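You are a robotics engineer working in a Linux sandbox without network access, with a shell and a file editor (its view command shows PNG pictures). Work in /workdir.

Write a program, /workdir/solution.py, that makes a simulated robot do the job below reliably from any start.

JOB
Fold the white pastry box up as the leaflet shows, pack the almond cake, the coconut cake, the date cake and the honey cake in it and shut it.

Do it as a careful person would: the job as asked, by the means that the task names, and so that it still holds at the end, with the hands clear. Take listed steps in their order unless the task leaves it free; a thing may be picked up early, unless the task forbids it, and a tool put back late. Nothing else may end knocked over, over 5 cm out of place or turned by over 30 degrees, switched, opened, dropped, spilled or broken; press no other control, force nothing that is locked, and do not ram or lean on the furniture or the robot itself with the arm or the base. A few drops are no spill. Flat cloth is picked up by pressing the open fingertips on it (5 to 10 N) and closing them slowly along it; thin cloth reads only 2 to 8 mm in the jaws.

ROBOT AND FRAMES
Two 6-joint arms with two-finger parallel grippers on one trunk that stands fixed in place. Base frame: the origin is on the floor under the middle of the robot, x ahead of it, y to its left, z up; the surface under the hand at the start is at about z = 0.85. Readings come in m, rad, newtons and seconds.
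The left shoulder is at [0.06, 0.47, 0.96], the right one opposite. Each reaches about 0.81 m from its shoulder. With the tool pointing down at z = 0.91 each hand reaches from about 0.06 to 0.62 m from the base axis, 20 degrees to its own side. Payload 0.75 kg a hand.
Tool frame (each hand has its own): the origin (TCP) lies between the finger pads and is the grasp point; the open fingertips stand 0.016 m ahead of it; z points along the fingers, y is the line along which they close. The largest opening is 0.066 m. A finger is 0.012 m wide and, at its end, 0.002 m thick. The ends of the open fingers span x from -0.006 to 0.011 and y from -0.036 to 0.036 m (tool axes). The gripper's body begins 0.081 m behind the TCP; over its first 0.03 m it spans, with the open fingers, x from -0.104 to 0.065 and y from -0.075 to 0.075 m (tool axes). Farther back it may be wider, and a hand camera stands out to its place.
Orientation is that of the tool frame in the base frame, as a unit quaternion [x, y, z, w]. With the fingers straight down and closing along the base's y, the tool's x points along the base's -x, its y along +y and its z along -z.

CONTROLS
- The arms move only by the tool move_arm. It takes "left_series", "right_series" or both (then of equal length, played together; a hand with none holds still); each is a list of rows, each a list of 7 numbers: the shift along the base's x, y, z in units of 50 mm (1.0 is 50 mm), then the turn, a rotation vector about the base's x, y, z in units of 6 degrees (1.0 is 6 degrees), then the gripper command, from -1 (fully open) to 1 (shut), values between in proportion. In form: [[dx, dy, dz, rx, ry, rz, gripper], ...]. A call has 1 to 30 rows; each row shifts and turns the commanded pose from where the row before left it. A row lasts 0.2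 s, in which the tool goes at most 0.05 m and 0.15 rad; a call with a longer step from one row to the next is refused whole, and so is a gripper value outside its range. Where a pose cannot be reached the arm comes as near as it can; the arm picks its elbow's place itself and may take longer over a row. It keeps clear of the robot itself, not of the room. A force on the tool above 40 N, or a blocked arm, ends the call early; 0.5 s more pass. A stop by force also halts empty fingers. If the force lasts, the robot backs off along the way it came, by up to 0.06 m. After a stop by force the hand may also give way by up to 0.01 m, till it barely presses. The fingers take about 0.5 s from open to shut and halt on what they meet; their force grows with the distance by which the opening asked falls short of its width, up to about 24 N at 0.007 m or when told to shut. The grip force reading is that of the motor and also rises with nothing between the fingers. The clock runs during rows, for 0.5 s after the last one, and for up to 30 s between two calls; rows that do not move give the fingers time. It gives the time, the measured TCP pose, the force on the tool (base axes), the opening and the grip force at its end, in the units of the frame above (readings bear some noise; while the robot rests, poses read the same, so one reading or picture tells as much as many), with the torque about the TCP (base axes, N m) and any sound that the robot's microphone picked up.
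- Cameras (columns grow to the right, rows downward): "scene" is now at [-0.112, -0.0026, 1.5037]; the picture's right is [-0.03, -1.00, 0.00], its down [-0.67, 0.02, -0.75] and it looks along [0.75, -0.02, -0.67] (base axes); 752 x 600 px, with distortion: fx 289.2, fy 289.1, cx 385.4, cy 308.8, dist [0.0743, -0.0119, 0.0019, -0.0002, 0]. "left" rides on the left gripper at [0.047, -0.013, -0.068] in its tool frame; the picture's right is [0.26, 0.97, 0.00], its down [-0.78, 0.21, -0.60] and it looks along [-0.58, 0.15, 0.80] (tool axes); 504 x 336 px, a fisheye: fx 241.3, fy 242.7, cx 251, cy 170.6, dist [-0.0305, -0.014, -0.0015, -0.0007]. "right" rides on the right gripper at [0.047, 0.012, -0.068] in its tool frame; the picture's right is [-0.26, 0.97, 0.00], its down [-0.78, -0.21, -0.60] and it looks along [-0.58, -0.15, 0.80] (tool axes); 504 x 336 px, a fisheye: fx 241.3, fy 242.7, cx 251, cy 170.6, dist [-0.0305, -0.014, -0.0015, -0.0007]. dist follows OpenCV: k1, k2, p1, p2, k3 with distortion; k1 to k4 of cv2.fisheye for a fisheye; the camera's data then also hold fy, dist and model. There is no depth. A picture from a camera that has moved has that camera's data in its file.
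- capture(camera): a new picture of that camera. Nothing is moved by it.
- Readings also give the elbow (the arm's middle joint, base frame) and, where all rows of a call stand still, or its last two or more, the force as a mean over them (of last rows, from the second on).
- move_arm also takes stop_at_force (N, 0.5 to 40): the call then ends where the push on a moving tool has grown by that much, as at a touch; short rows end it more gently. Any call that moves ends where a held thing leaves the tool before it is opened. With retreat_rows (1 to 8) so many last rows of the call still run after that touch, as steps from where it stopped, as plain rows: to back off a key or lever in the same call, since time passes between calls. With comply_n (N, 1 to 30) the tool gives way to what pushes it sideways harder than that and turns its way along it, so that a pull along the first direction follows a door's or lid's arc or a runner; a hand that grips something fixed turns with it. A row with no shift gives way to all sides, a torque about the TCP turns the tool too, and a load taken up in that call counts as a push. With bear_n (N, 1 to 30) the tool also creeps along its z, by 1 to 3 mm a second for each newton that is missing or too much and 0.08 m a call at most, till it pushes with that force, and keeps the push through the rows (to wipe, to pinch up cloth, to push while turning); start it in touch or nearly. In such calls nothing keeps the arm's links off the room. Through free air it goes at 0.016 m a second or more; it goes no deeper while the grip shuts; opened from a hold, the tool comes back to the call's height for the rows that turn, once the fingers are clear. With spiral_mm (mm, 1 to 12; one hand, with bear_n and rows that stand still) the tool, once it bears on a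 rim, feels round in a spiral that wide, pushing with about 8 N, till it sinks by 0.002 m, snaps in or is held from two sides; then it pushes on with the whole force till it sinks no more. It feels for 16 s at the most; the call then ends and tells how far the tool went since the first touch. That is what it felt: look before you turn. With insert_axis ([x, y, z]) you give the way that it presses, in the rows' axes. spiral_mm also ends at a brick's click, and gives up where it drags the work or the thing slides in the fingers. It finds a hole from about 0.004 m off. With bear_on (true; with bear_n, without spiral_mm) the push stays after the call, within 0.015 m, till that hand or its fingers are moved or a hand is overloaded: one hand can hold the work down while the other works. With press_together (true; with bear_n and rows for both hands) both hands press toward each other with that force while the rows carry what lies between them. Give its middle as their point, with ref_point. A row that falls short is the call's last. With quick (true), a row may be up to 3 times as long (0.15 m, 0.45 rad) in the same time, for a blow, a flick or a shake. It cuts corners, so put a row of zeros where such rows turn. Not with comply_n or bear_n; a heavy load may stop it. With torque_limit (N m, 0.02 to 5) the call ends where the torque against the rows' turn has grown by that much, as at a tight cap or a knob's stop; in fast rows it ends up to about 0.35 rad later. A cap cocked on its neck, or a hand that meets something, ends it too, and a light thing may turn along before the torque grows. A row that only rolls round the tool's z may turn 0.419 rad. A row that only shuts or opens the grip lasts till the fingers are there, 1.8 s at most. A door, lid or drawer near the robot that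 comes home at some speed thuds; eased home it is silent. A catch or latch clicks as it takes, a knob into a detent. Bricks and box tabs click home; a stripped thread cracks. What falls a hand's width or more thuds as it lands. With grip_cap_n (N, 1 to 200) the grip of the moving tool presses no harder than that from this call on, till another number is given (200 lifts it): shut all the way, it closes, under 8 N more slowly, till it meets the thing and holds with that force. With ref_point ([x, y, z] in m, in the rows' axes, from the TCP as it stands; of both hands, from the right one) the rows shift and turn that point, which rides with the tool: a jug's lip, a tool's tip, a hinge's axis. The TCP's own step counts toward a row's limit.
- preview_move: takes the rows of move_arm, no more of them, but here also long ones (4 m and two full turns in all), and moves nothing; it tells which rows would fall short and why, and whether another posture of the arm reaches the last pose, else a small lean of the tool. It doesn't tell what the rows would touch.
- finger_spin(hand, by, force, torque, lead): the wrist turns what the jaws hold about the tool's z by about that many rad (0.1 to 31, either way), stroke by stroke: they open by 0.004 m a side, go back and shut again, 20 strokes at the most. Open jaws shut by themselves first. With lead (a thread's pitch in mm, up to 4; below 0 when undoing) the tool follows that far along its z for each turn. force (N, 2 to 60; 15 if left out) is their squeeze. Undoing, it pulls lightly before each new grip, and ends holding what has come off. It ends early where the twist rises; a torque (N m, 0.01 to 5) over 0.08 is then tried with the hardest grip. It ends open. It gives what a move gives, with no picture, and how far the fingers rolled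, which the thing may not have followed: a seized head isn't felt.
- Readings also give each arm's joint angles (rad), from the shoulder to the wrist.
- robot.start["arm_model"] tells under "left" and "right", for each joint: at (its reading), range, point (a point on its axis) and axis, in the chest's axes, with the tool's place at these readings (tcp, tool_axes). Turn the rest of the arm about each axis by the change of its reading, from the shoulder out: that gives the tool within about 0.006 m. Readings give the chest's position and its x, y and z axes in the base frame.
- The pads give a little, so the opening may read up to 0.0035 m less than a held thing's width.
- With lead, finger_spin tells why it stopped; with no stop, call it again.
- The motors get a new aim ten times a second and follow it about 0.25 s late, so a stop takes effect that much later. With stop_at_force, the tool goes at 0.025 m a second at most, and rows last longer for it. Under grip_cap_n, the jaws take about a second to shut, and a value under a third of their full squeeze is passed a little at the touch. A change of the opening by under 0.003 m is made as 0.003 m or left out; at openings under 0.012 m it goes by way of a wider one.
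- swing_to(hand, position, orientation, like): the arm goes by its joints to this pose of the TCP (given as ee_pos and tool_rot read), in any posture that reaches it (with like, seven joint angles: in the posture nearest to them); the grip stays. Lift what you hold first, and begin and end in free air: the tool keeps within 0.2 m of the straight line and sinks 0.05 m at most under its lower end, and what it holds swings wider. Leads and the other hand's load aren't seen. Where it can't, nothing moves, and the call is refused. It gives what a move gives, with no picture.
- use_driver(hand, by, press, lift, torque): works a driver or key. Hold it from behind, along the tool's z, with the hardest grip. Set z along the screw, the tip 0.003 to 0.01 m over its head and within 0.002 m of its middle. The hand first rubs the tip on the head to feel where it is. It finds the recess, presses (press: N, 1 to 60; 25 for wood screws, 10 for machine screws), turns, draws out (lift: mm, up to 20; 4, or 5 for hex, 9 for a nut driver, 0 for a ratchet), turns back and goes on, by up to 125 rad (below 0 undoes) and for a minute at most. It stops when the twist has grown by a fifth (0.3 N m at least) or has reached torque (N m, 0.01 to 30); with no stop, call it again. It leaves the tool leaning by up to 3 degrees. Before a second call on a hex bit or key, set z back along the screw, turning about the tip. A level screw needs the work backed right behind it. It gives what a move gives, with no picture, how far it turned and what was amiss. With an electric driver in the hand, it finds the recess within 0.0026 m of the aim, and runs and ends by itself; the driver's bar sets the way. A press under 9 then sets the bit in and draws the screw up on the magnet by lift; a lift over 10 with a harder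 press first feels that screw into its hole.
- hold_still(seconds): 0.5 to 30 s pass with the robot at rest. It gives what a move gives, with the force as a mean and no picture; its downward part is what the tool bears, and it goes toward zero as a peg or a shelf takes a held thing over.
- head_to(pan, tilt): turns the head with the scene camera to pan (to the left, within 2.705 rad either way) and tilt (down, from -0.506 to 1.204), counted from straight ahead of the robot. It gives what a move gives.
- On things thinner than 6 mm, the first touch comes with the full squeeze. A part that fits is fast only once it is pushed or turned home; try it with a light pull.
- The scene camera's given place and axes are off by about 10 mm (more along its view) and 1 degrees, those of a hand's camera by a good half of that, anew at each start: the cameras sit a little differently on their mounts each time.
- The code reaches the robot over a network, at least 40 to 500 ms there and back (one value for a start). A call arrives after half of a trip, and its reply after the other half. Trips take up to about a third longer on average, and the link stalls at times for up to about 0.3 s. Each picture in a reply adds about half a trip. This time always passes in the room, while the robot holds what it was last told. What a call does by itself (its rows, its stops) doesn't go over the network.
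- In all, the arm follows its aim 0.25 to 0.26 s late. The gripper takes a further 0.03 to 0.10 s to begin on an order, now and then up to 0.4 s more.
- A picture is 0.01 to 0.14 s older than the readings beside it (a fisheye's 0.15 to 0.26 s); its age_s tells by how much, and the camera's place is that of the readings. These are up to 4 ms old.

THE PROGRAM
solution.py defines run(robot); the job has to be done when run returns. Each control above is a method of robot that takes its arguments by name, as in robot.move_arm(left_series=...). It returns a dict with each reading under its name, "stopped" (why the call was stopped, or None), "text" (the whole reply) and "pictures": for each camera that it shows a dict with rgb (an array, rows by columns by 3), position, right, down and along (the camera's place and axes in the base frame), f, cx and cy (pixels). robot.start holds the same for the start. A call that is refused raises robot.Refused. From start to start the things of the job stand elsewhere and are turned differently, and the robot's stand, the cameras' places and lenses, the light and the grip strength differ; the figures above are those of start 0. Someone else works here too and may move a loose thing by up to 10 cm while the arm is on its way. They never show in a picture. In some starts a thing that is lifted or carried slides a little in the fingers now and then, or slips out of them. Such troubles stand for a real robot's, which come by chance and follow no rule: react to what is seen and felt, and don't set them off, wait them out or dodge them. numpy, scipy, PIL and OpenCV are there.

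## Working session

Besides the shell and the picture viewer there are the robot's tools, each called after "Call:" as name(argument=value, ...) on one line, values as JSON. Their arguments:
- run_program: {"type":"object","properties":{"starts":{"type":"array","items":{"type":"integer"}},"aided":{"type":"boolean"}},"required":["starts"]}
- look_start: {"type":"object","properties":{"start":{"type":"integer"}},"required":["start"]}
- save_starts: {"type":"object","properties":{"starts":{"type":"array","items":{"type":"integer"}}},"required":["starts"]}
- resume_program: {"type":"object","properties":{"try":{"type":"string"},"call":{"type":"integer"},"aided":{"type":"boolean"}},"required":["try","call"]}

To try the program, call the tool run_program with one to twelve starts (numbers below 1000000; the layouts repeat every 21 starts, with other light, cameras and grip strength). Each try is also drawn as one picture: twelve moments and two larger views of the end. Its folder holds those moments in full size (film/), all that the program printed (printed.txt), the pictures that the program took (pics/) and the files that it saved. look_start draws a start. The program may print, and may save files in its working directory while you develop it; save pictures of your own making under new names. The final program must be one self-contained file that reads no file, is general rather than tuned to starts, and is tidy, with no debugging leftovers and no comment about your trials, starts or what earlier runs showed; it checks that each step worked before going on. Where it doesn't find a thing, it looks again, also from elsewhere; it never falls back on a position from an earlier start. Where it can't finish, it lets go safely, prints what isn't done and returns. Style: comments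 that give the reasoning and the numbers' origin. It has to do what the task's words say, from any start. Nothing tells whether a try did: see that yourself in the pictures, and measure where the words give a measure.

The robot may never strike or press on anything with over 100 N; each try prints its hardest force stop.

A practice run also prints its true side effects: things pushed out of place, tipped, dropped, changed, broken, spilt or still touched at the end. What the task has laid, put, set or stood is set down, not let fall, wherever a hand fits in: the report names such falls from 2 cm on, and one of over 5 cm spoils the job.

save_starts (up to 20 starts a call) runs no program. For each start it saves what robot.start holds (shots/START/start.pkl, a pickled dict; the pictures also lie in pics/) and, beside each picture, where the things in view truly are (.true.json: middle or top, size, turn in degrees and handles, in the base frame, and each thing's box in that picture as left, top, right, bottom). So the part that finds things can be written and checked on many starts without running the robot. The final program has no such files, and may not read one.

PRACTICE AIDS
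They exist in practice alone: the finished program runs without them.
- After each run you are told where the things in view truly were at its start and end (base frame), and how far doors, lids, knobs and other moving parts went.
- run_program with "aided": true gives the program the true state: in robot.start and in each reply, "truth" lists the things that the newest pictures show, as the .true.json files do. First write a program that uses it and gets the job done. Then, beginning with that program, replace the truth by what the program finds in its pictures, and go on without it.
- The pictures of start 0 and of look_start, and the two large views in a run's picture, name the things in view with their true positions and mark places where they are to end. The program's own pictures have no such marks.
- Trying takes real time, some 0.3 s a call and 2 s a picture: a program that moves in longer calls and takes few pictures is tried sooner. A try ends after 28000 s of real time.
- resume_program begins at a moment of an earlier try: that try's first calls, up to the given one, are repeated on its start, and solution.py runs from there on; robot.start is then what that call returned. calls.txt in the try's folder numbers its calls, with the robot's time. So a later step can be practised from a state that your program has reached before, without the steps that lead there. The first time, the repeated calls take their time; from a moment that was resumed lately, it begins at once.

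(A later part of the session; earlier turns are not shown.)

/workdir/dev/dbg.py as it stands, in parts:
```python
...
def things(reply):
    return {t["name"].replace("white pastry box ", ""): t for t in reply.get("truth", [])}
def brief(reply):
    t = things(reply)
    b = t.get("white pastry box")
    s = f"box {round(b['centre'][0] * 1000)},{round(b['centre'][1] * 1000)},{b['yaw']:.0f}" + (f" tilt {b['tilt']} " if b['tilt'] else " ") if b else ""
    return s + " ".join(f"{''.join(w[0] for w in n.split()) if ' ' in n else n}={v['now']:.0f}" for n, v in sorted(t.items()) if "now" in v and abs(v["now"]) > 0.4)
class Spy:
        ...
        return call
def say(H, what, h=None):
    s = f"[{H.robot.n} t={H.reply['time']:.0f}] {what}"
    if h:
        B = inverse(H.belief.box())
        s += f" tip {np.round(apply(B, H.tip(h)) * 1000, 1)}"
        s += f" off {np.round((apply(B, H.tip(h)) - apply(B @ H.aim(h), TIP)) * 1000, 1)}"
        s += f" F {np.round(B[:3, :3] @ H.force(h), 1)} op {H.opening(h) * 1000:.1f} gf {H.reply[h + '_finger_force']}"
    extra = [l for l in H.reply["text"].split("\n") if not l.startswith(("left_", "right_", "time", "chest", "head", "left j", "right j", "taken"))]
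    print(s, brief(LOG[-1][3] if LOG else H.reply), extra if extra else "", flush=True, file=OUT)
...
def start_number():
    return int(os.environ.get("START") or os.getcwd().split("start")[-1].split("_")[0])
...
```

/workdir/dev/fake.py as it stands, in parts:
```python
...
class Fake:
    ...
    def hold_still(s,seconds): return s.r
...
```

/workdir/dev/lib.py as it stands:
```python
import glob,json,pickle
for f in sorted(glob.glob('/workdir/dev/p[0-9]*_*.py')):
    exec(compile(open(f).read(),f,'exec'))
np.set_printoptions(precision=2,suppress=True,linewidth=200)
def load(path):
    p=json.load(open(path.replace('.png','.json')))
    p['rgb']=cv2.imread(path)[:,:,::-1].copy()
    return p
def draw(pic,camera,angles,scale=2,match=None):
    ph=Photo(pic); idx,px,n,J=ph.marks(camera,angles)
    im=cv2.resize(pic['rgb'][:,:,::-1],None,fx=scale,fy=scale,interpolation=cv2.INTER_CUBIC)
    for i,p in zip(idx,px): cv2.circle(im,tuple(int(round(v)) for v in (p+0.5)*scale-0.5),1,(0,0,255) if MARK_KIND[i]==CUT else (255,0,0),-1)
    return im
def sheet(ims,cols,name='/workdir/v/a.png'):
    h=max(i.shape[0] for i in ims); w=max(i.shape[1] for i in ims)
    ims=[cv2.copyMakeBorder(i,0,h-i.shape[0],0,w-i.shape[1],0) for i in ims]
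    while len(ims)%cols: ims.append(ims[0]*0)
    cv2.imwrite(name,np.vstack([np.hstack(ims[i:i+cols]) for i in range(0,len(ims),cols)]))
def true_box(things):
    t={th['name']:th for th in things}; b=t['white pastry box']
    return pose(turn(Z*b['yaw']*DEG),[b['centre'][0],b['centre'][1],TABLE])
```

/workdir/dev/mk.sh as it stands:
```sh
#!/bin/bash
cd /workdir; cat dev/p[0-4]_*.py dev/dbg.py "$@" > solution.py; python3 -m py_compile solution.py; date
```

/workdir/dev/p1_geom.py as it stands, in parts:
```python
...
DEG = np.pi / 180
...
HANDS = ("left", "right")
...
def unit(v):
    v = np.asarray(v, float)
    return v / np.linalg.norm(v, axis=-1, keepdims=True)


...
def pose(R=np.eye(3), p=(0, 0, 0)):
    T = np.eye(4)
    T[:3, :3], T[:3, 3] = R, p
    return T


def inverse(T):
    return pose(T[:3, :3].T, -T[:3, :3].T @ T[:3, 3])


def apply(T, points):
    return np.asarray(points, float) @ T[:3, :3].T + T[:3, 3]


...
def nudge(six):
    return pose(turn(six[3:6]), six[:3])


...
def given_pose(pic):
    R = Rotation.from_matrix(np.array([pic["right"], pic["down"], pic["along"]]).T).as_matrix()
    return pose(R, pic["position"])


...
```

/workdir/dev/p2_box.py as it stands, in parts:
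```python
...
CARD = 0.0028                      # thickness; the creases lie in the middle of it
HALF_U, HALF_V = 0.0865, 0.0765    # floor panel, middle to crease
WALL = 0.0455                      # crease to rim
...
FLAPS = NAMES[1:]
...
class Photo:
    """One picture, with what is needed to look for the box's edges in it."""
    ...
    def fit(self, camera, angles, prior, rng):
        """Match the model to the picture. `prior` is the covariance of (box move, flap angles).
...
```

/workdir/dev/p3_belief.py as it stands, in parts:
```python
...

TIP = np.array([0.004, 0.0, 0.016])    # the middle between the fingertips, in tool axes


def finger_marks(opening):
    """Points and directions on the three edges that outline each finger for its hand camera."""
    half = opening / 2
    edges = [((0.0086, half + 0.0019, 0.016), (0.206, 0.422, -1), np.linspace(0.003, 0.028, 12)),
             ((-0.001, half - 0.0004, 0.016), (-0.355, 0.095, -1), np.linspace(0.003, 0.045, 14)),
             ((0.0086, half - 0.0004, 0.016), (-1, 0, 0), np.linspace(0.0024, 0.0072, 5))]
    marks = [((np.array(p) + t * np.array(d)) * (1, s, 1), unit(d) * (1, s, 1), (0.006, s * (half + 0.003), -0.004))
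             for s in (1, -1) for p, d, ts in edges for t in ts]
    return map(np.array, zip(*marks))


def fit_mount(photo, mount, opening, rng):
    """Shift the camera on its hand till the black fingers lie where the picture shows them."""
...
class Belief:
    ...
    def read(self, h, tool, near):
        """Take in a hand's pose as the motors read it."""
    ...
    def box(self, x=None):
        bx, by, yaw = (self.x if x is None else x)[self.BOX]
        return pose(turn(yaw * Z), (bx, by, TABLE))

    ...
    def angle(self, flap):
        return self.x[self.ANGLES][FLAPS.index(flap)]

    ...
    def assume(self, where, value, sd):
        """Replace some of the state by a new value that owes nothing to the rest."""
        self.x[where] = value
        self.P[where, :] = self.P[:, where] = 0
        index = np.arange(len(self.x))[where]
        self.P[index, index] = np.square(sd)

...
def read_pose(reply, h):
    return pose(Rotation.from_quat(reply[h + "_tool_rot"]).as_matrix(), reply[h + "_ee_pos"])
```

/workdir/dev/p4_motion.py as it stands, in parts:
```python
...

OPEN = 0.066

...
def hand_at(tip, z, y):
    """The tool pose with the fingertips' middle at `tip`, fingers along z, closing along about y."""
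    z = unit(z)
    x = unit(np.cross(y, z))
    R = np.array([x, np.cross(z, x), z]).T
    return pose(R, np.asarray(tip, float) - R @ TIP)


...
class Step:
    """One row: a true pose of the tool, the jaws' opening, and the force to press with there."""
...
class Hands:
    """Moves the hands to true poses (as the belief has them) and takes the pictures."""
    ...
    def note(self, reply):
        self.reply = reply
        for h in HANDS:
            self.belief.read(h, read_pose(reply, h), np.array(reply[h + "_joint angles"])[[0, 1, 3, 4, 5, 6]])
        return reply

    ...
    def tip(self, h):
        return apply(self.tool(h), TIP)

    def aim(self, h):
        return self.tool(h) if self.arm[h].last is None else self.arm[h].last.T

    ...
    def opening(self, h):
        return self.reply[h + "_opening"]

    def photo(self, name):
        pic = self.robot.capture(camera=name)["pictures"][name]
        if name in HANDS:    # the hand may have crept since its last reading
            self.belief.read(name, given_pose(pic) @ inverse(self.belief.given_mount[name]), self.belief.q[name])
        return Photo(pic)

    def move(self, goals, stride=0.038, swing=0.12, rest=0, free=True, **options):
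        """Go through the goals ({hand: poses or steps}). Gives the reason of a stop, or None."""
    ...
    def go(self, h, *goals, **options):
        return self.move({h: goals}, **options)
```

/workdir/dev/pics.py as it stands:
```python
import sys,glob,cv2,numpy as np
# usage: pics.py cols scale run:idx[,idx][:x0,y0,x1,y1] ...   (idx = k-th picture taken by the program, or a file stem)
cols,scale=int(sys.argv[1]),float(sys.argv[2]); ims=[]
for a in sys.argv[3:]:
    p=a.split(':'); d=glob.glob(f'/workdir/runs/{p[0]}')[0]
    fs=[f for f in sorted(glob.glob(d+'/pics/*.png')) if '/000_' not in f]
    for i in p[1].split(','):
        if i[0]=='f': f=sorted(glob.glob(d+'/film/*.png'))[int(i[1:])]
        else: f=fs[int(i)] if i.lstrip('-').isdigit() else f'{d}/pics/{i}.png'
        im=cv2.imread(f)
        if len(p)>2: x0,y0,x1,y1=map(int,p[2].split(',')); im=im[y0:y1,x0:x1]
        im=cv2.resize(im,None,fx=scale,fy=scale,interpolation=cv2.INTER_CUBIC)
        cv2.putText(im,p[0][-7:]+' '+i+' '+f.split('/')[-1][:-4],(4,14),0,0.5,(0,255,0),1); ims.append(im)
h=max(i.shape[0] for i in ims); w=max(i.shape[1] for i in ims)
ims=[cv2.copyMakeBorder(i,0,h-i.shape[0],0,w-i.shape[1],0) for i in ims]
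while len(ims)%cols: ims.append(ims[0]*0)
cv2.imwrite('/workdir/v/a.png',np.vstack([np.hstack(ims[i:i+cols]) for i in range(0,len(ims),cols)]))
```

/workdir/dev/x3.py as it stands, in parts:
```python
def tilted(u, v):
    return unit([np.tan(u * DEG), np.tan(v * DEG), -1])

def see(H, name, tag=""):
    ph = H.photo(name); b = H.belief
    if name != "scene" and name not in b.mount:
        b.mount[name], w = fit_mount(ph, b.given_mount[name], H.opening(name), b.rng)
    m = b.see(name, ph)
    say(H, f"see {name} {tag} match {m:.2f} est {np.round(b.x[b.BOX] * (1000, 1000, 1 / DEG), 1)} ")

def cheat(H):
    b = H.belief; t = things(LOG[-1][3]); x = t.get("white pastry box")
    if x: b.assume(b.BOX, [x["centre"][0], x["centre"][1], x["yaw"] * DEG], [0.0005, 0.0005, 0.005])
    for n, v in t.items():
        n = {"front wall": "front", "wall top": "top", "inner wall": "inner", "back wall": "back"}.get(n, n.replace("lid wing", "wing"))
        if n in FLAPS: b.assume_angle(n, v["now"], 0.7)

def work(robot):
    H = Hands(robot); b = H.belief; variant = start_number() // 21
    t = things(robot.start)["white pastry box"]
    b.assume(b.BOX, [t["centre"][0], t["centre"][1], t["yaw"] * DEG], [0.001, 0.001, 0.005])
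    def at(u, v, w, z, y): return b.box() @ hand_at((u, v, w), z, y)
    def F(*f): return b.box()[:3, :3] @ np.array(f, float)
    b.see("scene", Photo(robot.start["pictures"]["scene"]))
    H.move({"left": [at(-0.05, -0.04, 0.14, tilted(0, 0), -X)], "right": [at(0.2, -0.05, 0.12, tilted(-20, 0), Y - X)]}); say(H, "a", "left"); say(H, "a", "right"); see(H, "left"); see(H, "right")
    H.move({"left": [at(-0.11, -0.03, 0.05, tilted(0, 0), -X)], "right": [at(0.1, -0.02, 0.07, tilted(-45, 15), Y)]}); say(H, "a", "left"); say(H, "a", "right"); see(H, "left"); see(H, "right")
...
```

View /workdir/v/a.png

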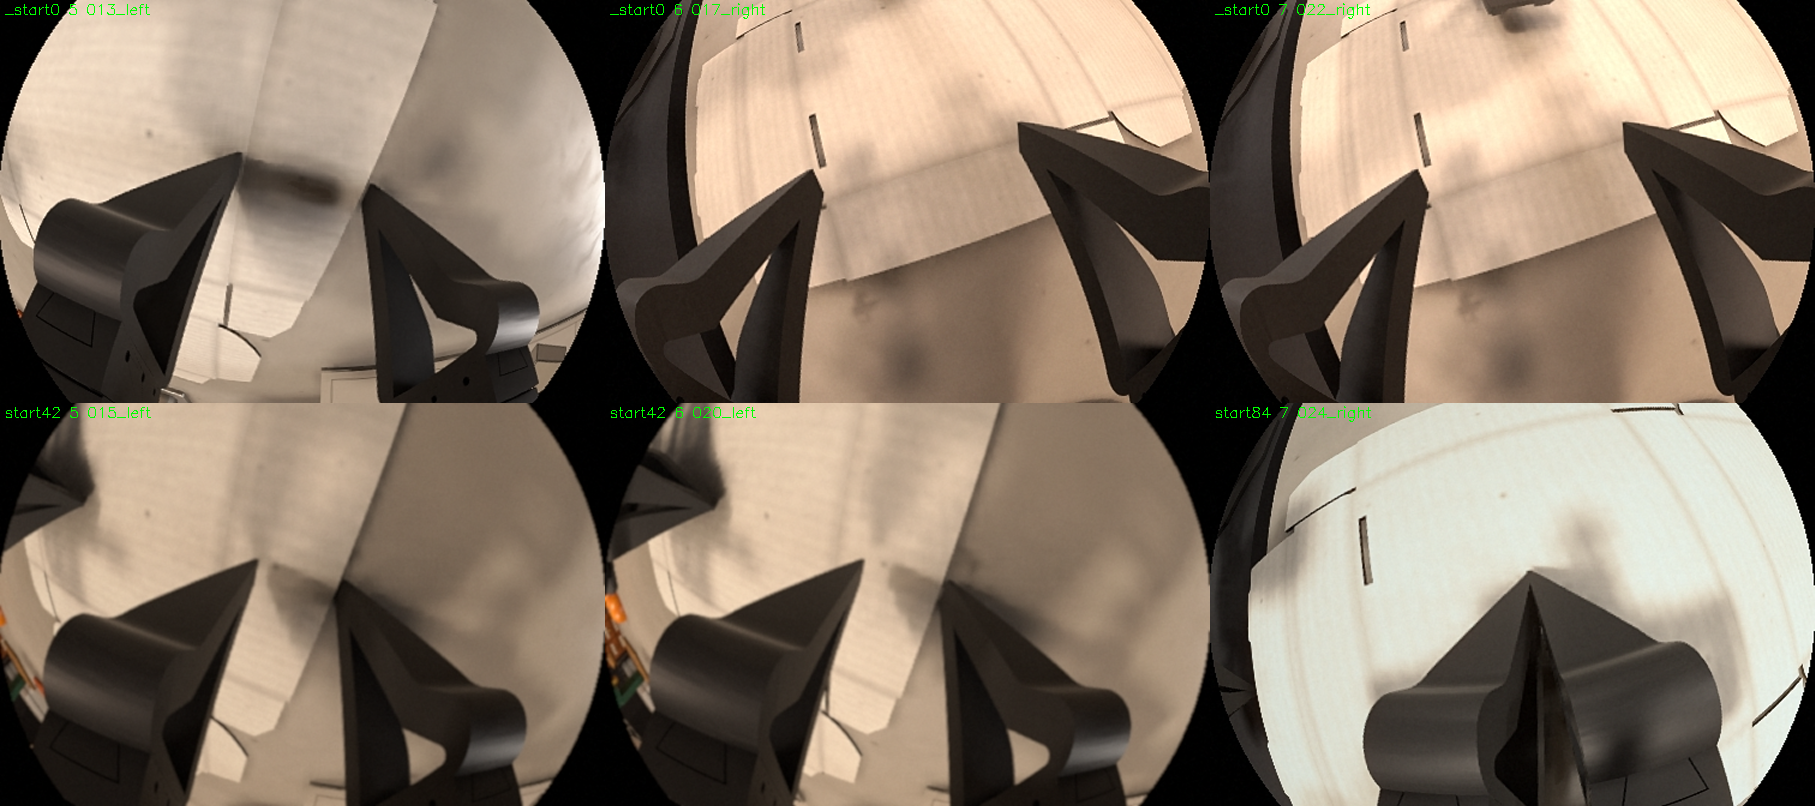

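```bash
cd /workdir; cat > dev/t4.py <<'EOF'
exec(open('/workdir/dev/lib.py').read())
rng=np.random.default_rng(0)
for run,stem,call in [('009_start0','009_left',8),('009_start0','013_left',11),('009_start21','013_left',11),('009_start42','011_left',10),('009_start42','015_left',13),('009_start63','015_left',13),('009_start84','024_right',21)]:
    h=stem.split('_')[1]
    LOG=pickle.load(open(f'runs/{run}/log.pkl','rb')); 
    r=[x for x in LOG if x[0]<=call and x[1]=='move_arm'][-1][3]; tr=[x for x in LOG if x[0]==call][0][3]['truth']
    pic=load(f'runs/{run}/pics/{stem}.png'); p0=load(f'runs/{run}/pics/000_{h}.png')
    tool=read_pose(r,h); gm=inverse(tool)@given_pose(pic)
    m66,w=fit_mount(Photo(load(f'runs/{run}/pics/00{2 if h=="left" else 3}_{h}.png')),gm,0.066,rng)
    m,w2=fit_mount(Photo(pic),gm,r[h+'_opening'],rng)
    B=true_box(tr); cam=inverse(B)@tool@m66
    best=None
    for k in range(4):
        S=np.diag(np.r_[[0.006]*3,[0.04]*3,np.full(len(FLAPS),1e-3)]**2)
        y,info,idx,match=Photo(pic).fit(cam,np.zeros(len(FLAPS)),S,rng)
        if best is None or match.mean()>best[0]: best=(match.mean(),y,info)
    c=inverse(nudge(best[1]))@cam; T=c@inverse(m66); o=r[h+'_opening']/2
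    print(run,stem,'match %.2f'%best[0],'mount diff',(m-m66)[:3,3]*1000,'tips',apply(T,[TIP+(0,o,0),TIP-(0,o,0)]).ravel()*1000,'z',T[:3,2]/DEG)
EOF
python3 dev/t4.py
```

```text
009_start0 009_left match 0.83 mount diff [-0.   -0.   -0.05] tips [-139.42   -4.26    8.64  -73.46   -4.4    10.98] z [  2.03   0.12 -57.26]
009_start0 013_left match 0.83 mount diff [-0.12  0.03  0.12] tips [-133.38   -1.52    3.71  -84.24   -1.31    6.09] z [  2.77   0.39 -57.23]Traceback (most recent call last):
  File "/workdir/dev/t4.py", line 7, in <module>
    pic=load(f'runs/{run}/pics/{stem}.png'); p0=load(f'runs/{run}/pics/000_{h}.png')
  File "<string>", line 6, in load
FileNotFoundError: [Errno 2] No such file or directory: 'runs/009_start21/pics/013_left.json'
```

```bash
cd /workdir; cat > dev/t5.py <<'EOF'
exec(open('/workdir/dev/lib.py').read())
rng=np.random.default_rng(0); out=[]
for n in range(21):
    s=pickle.load(open(f'shots/{n}/start.pkl','rb'))
    for h in HANDS:
        gm=inverse(read_pose(s,h))@given_pose(s['pictures'][h])
        m,w=fit_mount(Photo(s['pictures'][h]),gm,s[h+'_opening'],rng)
        out.append(np.r_[gm[:3,3],m[:3,3],w/1000]*1000)
out=np.array(out)
for k in (0,1): print(out[k::2].mean(0),out[k::2].std(0))
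EOF
python3 dev/t5.py; python3 dev/pics.py 2 4 009_start0:013_left:150,90,390,220  009_start42:015_left:150,90,390,220 009_start63:5:150,90,390,220 009_start21:5:150,90,390,220
```

```text
[ 47.72 -12.52 -67.94  46.93 -13.9  -65.58   0.84] [0.82 1.05 0.12 5.44 4.14 5.45 0.1 ]
[ 47.36  12.62 -68.66  47.65  12.91 -68.23   0.81] [0.46 0.35 0.37 6.05 3.2  6.99 0.09]
```

View /workdir/v/a.png

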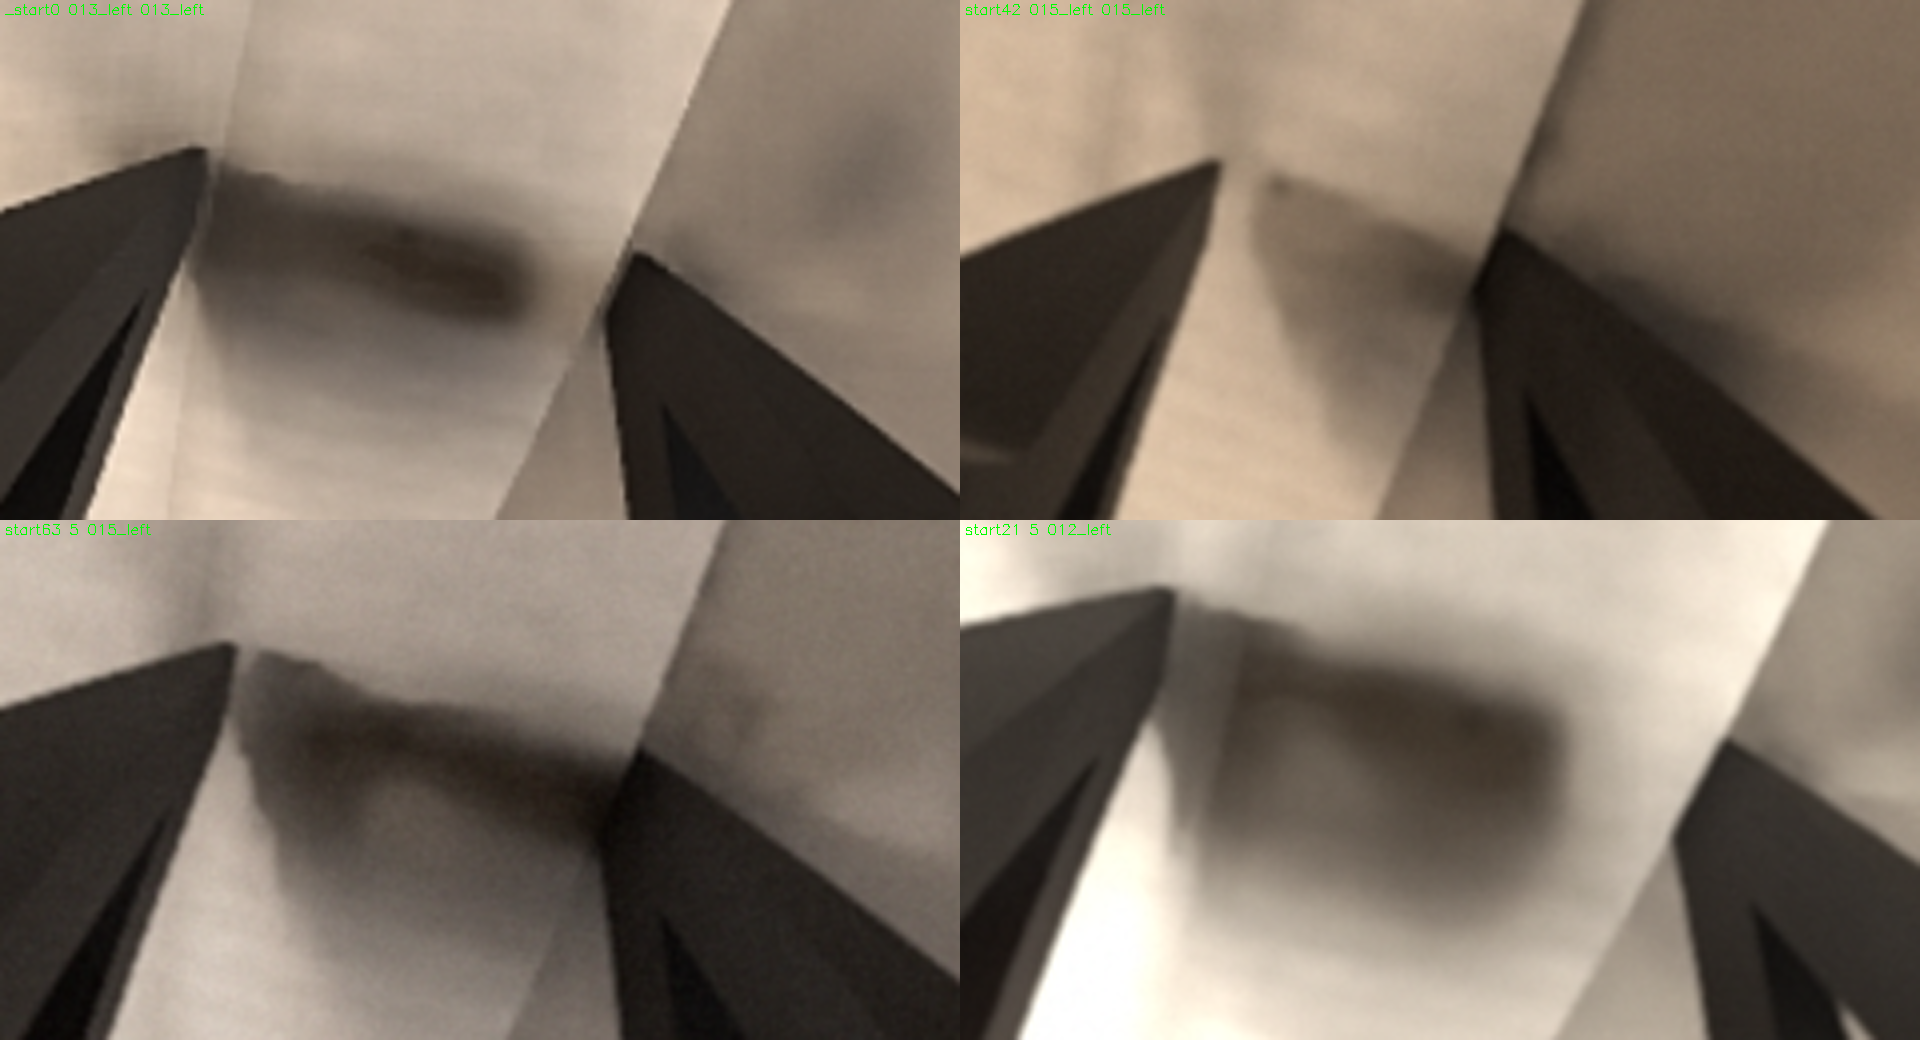

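```bash
cd /workdir; python3 - <<'EOF'
s=open('dev/p3_belief.py').read()
s=s.replace('''    marks = [((np.array(p) + t * np.array(d)) * (1, s, 1), unit(d) * (1, s, 1), (0.006, s * (half + 0.003), -0.004))
''','''    marks = [(TIP + JAW * ((np.array(p) + t * np.array(d)) * (1, s, 1) - TIP), unit(d) * (1, s, 1),
              (0.006, s * (half + 0.003), -0.004))
''').replace("    half = opening / 2\n","    half = opening / JAW / 2\n")
s=s.replace('''in tool axes
''','''in tool axes
JAW = 1.035                            # the fingertips' true gap for each metre of the reading
''',1)
open('dev/p3_belief.py','w').write(s)
s=open('dev/p4_motion.py').read()
s=s.replace("OPEN = 0.066","OPEN = 0.066 * JAW").replace('return self.reply[h + "_opening"]','return self.reply[h + "_opening"] * JAW')
open('dev/p4_motion.py','w').write(s)
s=open('dev/dbg.py').read()
s=s.replace('''s += f" tip {np.round(apply(B, H.tip(h)) * 1000, 1)}"''','''s += f" tip {vec(apply(B, H.tip(h)) * 1000)}"''').replace('''{np.round((apply(B, H.tip(h)) - apply(B @ H.aim(h), TIP)) * 1000, 1)}''','''{vec((apply(B, H.tip(h)) - apply(B @ H.aim(h), TIP)) * 1000)}''').replace('''{np.round(B[:3, :3] @ H.force(h), 1)}''','''{vec(B[:3, :3] @ H.force(h), 0)}''')
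s=s.replace("def say(",'''def vec(v, n=1): return ",".join(f"{x:.{n}f}" for x in v)
def say(''')
s=s.replace('''if "now" in v and abs(v["now"]) > 0.4)''','''if "now" in v and abs(v["now"]) > 1.4)''')
open('dev/dbg.py','w').write(s)
s=open('dev/x3.py').read()
head=s[:s.index("def work(robot):")].replace("{np.round(b.x[b.BOX] * (1000, 1000, 1 / DEG), 1)}","{vec(b.x[b.BOX] * (1000, 1000, 1 / DEG))}")
open('dev/xh.py','w').write(head)
EOF
cat > dev/x4.py <<'EOF'

def work(robot):
    H = Hands(robot); b = H.belief; variant = start_number() // 21
    t = things(robot.start)["white pastry box"]
    b.assume(b.BOX, [t["centre"][0], t["centre"][1], t["yaw"] * DEG], [0.001, 0.001, 0.005])
    def at(u, v, w, z, y): return b.box() @ hand_at((u, v, w), z, y)
    def F(*f): return b.box()[:3, :3] @ np.array(f, float)
    b.see("scene", Photo(robot.start["pictures"]["scene"]))
    H.move({"left": [at(-0.05, -0.04, 0.14, tilted(0, 0), -X)], "right": [at(0.2, -0.05, 0.12, tilted(-20, 0), -X)]}); see(H, "left"); see(H, "right")
    H.move({"left": [at(-0.11, -0.03, 0.04, tilted(0, 0), -X)], "right": [at(0.06, -0.02, 0.05, tilted(-40, 15), -X)]}); see(H, "left"); see(H, "right")
    L = "left"; angle = lambda n: things(LOG[-1][3]).get(n, {"now": -1})["now"]
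    def pad(u, w, tilt, gap, v=0):
        z = tilted(tilt, 0); y = hand_at((0, 0, 0), z, -X)[:3, 1]
        return at(*(np.array([u, v, w]) - y * gap / 2), z, -X)
    def edge(a, r=WALL): return -HALF_U - r * np.cos(a * DEG), CARD / 2 + r * np.sin(a * DEG)
    def hold(u=0.0, v=0.0):
        T = at(u, v, 0.0045, tilted(-41, 15), -X)
        H.go("right", Step(pose(p=0.015 * Z) @ T, 0.0))
        H.go("right", T, Step(T, push=(0, 0, -12)), stride=0.01); say(H, "hold", "right")
    if variant in (0, 1):
        H.go("right", at(0.15, -0.02, 0.08, tilted(-40, 15), -X))
        H.go(L, pad(-0.138, 0.008, 3.2, OPEN)); say(H, "over", L)
        H.go(L, pad(-0.138, 0, 3.2, OPEN), Step(pad(-0.136, 0, 3.2, OPEN), push=(0, 0, -2)), Step(pad(-0.131, 0, 3.2, OPEN), push=(0, 0, -2)), stride=0.003); say(H, "in", L)
        def pinch(a, d, gap, N=14):
            e = np.array(edge(a)) - (0, 0.0012); inner = np.array([-HALF_U + d, CARD]); c = inner - e
            return Step(pad(*e, np.arctan2(c[1], c[0]) / DEG, np.linalg.norm(c)), gap, (0, 0, -N))
        H.go(L, pinch(0, 0.022, OPEN), rest=1); say(H, "pressed", L)
        if variant == 0:
            H.go(L, pinch(0, 0.020, 0.064), rest=2); say(H, "pinch", L)
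            for part in ([(3, .02, .064), (6, .018, .0607), (10, .017, .0607)], [(14, .016, .0573), (19, .015, .0573), (24, .014, .0573)], [(30, .012, .054), (37, .011, .054), (44, .01, .0505), (50, .009, .0505)]):
                H.go(L, *[pinch(*p) for p in part]); say(H, f"lift {part[-1][0]}", L)
        else:
            H.go(L, pinch(0, 0.021, 0.0), grip_cap_n=5); say(H, "pinch", L)
            for part in ([3, 6, 10], [14, 19, 24], [30, 37, 44, 50]):
                H.go(L, *[pinch(a, 0.02 - a * 0.0002, 0.0) for a in part]); say(H, f"lift {part[-1]}", L)
        H.photo(L)
        H.go(L, Step(pose(p=0.005 * Z) @ H.aim(L), OPEN), rest=2, free=False, grip_cap_n=200); say(H, "opened", L)
        H.go(L, pose(p=0.05 * Z) @ H.aim(L)); say(H, "free", L); cheat(H)
        H.go(L, Step(pad(-0.15, 0.07, 30, 0.04), 0.04))
        hold(0.02)
        H.go(L, Step(pad(-0.15, 0.005, 30, 0.04), 0.04)); say(H, "beside", L)
    if variant in (2, 3):
        tilt, gap, force = (10, 0.04, 4.0) if variant == 2 else (25, 0.04, 4.0)
        dw = 0.0024 * np.sin(tilt * DEG)
        H.go(L, Step(pad(-0.140, 0.012, tilt, gap), gap))
        hold(0.02)
        T = pad(-0.138, dw, tilt, gap)
        H.go(L, T, Step(T, push=(0, 0, -3)), stride=0.004); say(H, "down", L)
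        T = pad(-0.132, dw, tilt, gap)
        H.go(L, Step(T, push=(0, 0, -3)), Step(T, push=F(force, 0, -2)), stride=0.003, rest=2); say(H, "in", L); H.photo(L)
        for part in ([2, 4, 6], [9, 12, 15], [19, 23, 27], [31, 35, 40]):
            H.go(L, *[Step(pad(edge(a)[0], edge(a)[1] - 0.0014 + dw, tilt, gap), push=F(force * np.cos(a * DEG), 0, -force * np.sin(a * DEG) * 0.6)) for a in part]); say(H, f"arc {part[-1]}", L)
        H.photo(L)
        H.go(L, pad(*edge(45, 0.034), 35, gap), stride=0.004, swing=0.06, free=False); say(H, "under", L)
    if variant == 4:
        H.go("right", at(0.15, -0.05, 0.10, tilted(-40, 15), -X))
        H.go(L, Step(at(-0.03, 0.2, 0.04, tilted(0, 0), -X))); 
        T = at(0, 0.0, 0.0028, tilted(0, 0), -X)
        H.go(L, pose(p=0.01 * Z) @ T); H.go(L, T, Step(T, push=(0, 0, -14)), stride=0.004, rest=2); say(H, "down", L)
        H.go(L, Step(pose(p=(-0.045, -0.055, 0)) @ T, push=(0, 0, -14)), stride=0.01, rest=2); say(H, "dragged", L)
        H.go(L, pose(p=0.05 * Z) @ H.aim(L)); cheat(H)
        gap = 0.03; z = tilted(0, 45)
        def front(v, w): return at(*(np.array([-0.02, v, w]) - hand_at((0, 0, 0), z, -Y)[:3, 1] * gap / 2), z, -Y)
        H.go(L, Step(front(-0.182, 0.03), gap)); see(H, L); H.go(L, front(-0.178, -0.007), stride=0.01); say(H, "below", L); H.photo(L)
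        H.go(L, front(-0.165, -0.007), front(-0.163, 0.012), stride=0.004, free=False); say(H, "lift", L); H.photo(L)
        for top in (25, 45, 70, 90, 110):
            H.go(L, *[front(-HALF_V - r * np.cos(a * DEG), r * np.sin(a * DEG)) for a in range(15, top + 1, 10) for r in [max(0.036, 0.085 - 0.002 * (a - 15))]], stride=0.015, free=False); say(H, f"front {top}", L)
            H.go(L, front(-0.125, 0.008), stride=0.015, free=False); say(H, "released", L)
        H.note(robot.hold_still(seconds=5)); say(H, "later"); H.photo("right")
        H.go(L, front(-0.2, 0.03), front(-0.2, 0.12)); H.photo("scene"); say(H, "end")
        return
    for top in (45, 60, 90, 110, 130):
        H.go(L, *[pad(*edge(a, 0.034), 35, H.arm[L].gap) for a in range(30, top + 1, 10)], pad(*edge(top, 0.034), 35, H.arm[L].gap), stride=0.012, free=False); say(H, f"arc {top}", L)
        if angle("left side") < 10: break
        if top == 110: H.photo(L)
        H.go(L, pad(*edge(max(20, top - 60), 0.034), 35, H.arm[L].gap), stride=0.015, free=False); say(H, "released")
    H.note(robot.hold_still(seconds=5)); say(H, "later"); H.photo(L)
    H.move({L: [pose(p=(0, 0.05, 0.0)) @ H.aim(L), pose(p=(0, 0.05, 0.08)) @ H.aim(L)], "right": [pose(p=0.08 * Z) @ H.aim("right")]}); H.photo("scene"); say(H, "end")
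EOF
dev/mk.sh dev/xh.py dev/x4.py; for k in 0 21 42 63 84; do START=$k python3 dev/fake.py 0 && tail -n 1 /tmp/out.txt; done
```

```text
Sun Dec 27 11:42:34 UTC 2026
[26 t=29] end box 410,189,-94  ['']
[26 t=28] end box 410,189,-94  ['']
[23 t=22] end box 410,189,-94  ['']
[23 t=21] end box 410,189,-94  ['']Traceback (most recent call last):
  File "/workdir/dev/fake.py", line 32, in <module>
    f=Fake(int(sys.argv[1]) if len(sys.argv)>1 else 0); runpy.run_path('/workdir/solution.py')['run'](f)
                                                        ~~~~~~~~~~~~~~~~~~~~~~~~~~~~~~~~~~~~~~~~~~~~~^^^
  File "/workdir/solution.py", line 761, in run
    try: work(robot)
         ~~~~^^^^^^^
  File "/workdir/solution.py", line 837, in work
    H.go(L, Step(at(-0.03, 0.2, 0.04, tilted(0, 0), -X)));
    ~~~~^^^^^^^^^^^^^^^^^^^^^^^^^^^^^^^^^^^^^^^^^^^^^^^^^
  File "/workdir/solution.py", line 701, in go
    return self.move({h: goals}, **options)
           ~~~~~~~~~^^^^^^^^^^^^^^^^^^^^^^^
  File "/workdir/solution.py", line 683, in move
    self.arm[h].joints([step.T for step in steps[h]])
    ~~~~~~~~~~~~~~~~~~^^^^^^^^^^^^^^^^^^^^^^^^^^^^^^^
  File "/workdir/solution.py", line 600, in joints
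    raise Trouble(f"the {self.h} hand does not reach {np.round(T[:3, 3], 3)}")
<run_path>.Trouble: the left hand does not reach [0.616 0.205 0.906]
```

```bash
cd /workdir; sed -i '/H.go(L, Step(at(-0.03, 0.2, 0.04/d' dev/x4.py; dev/mk.sh dev/xh.py dev/x4.py; for k in 84; do START=$k python3 dev/fake.py 0 && tail -n 1 /tmp/out.txt; done
```

```text
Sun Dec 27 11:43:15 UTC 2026Traceback (most recent call last):
  File "/workdir/dev/fake.py", line 32, in <module>
    f=Fake(int(sys.argv[1]) if len(sys.argv)>1 else 0); runpy.run_path('/workdir/solution.py')['run'](f)
                                                        ~~~~~~~~~~~~~~~~~~~~~~~~~~~~~~~~~~~~~~~~~~~~~^^^
  File "/workdir/solution.py", line 761, in run
    try: work(robot)
         ~~~~^^^^^^^
  File "/workdir/solution.py", line 843, in work
    H.go(L, Step(front(-0.182, 0.03), gap)); see(H, L); H.go(L, front(-0.178, -0.007), stride=0.01); say(H, "below", L); H.photo(L)
    ~~~~^^^^^^^^^^^^^^^^^^^^^^^^^^^^^^^^^^^
  File "/workdir/solution.py", line 701, in go
    return self.move({h: goals}, **options)
           ~~~~~~~~~^^^^^^^^^^^^^^^^^^^^^^^
  File "/workdir/solution.py", line 683, in move
    self.arm[h].joints([step.T for step in steps[h]])
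    ~~~~~~~~~~~~~~~~~~^^^^^^^^^^^^^^^^^^^^^^^^^^^^^^^
  File "/workdir/solution.py", line 600, in joints
    raise Trouble(f"the {self.h} hand does not reach {np.round(T[:3, 3], 3)}")
<run_path>.Trouble: the left hand does not reach [0.257 0.207 0.905]
```

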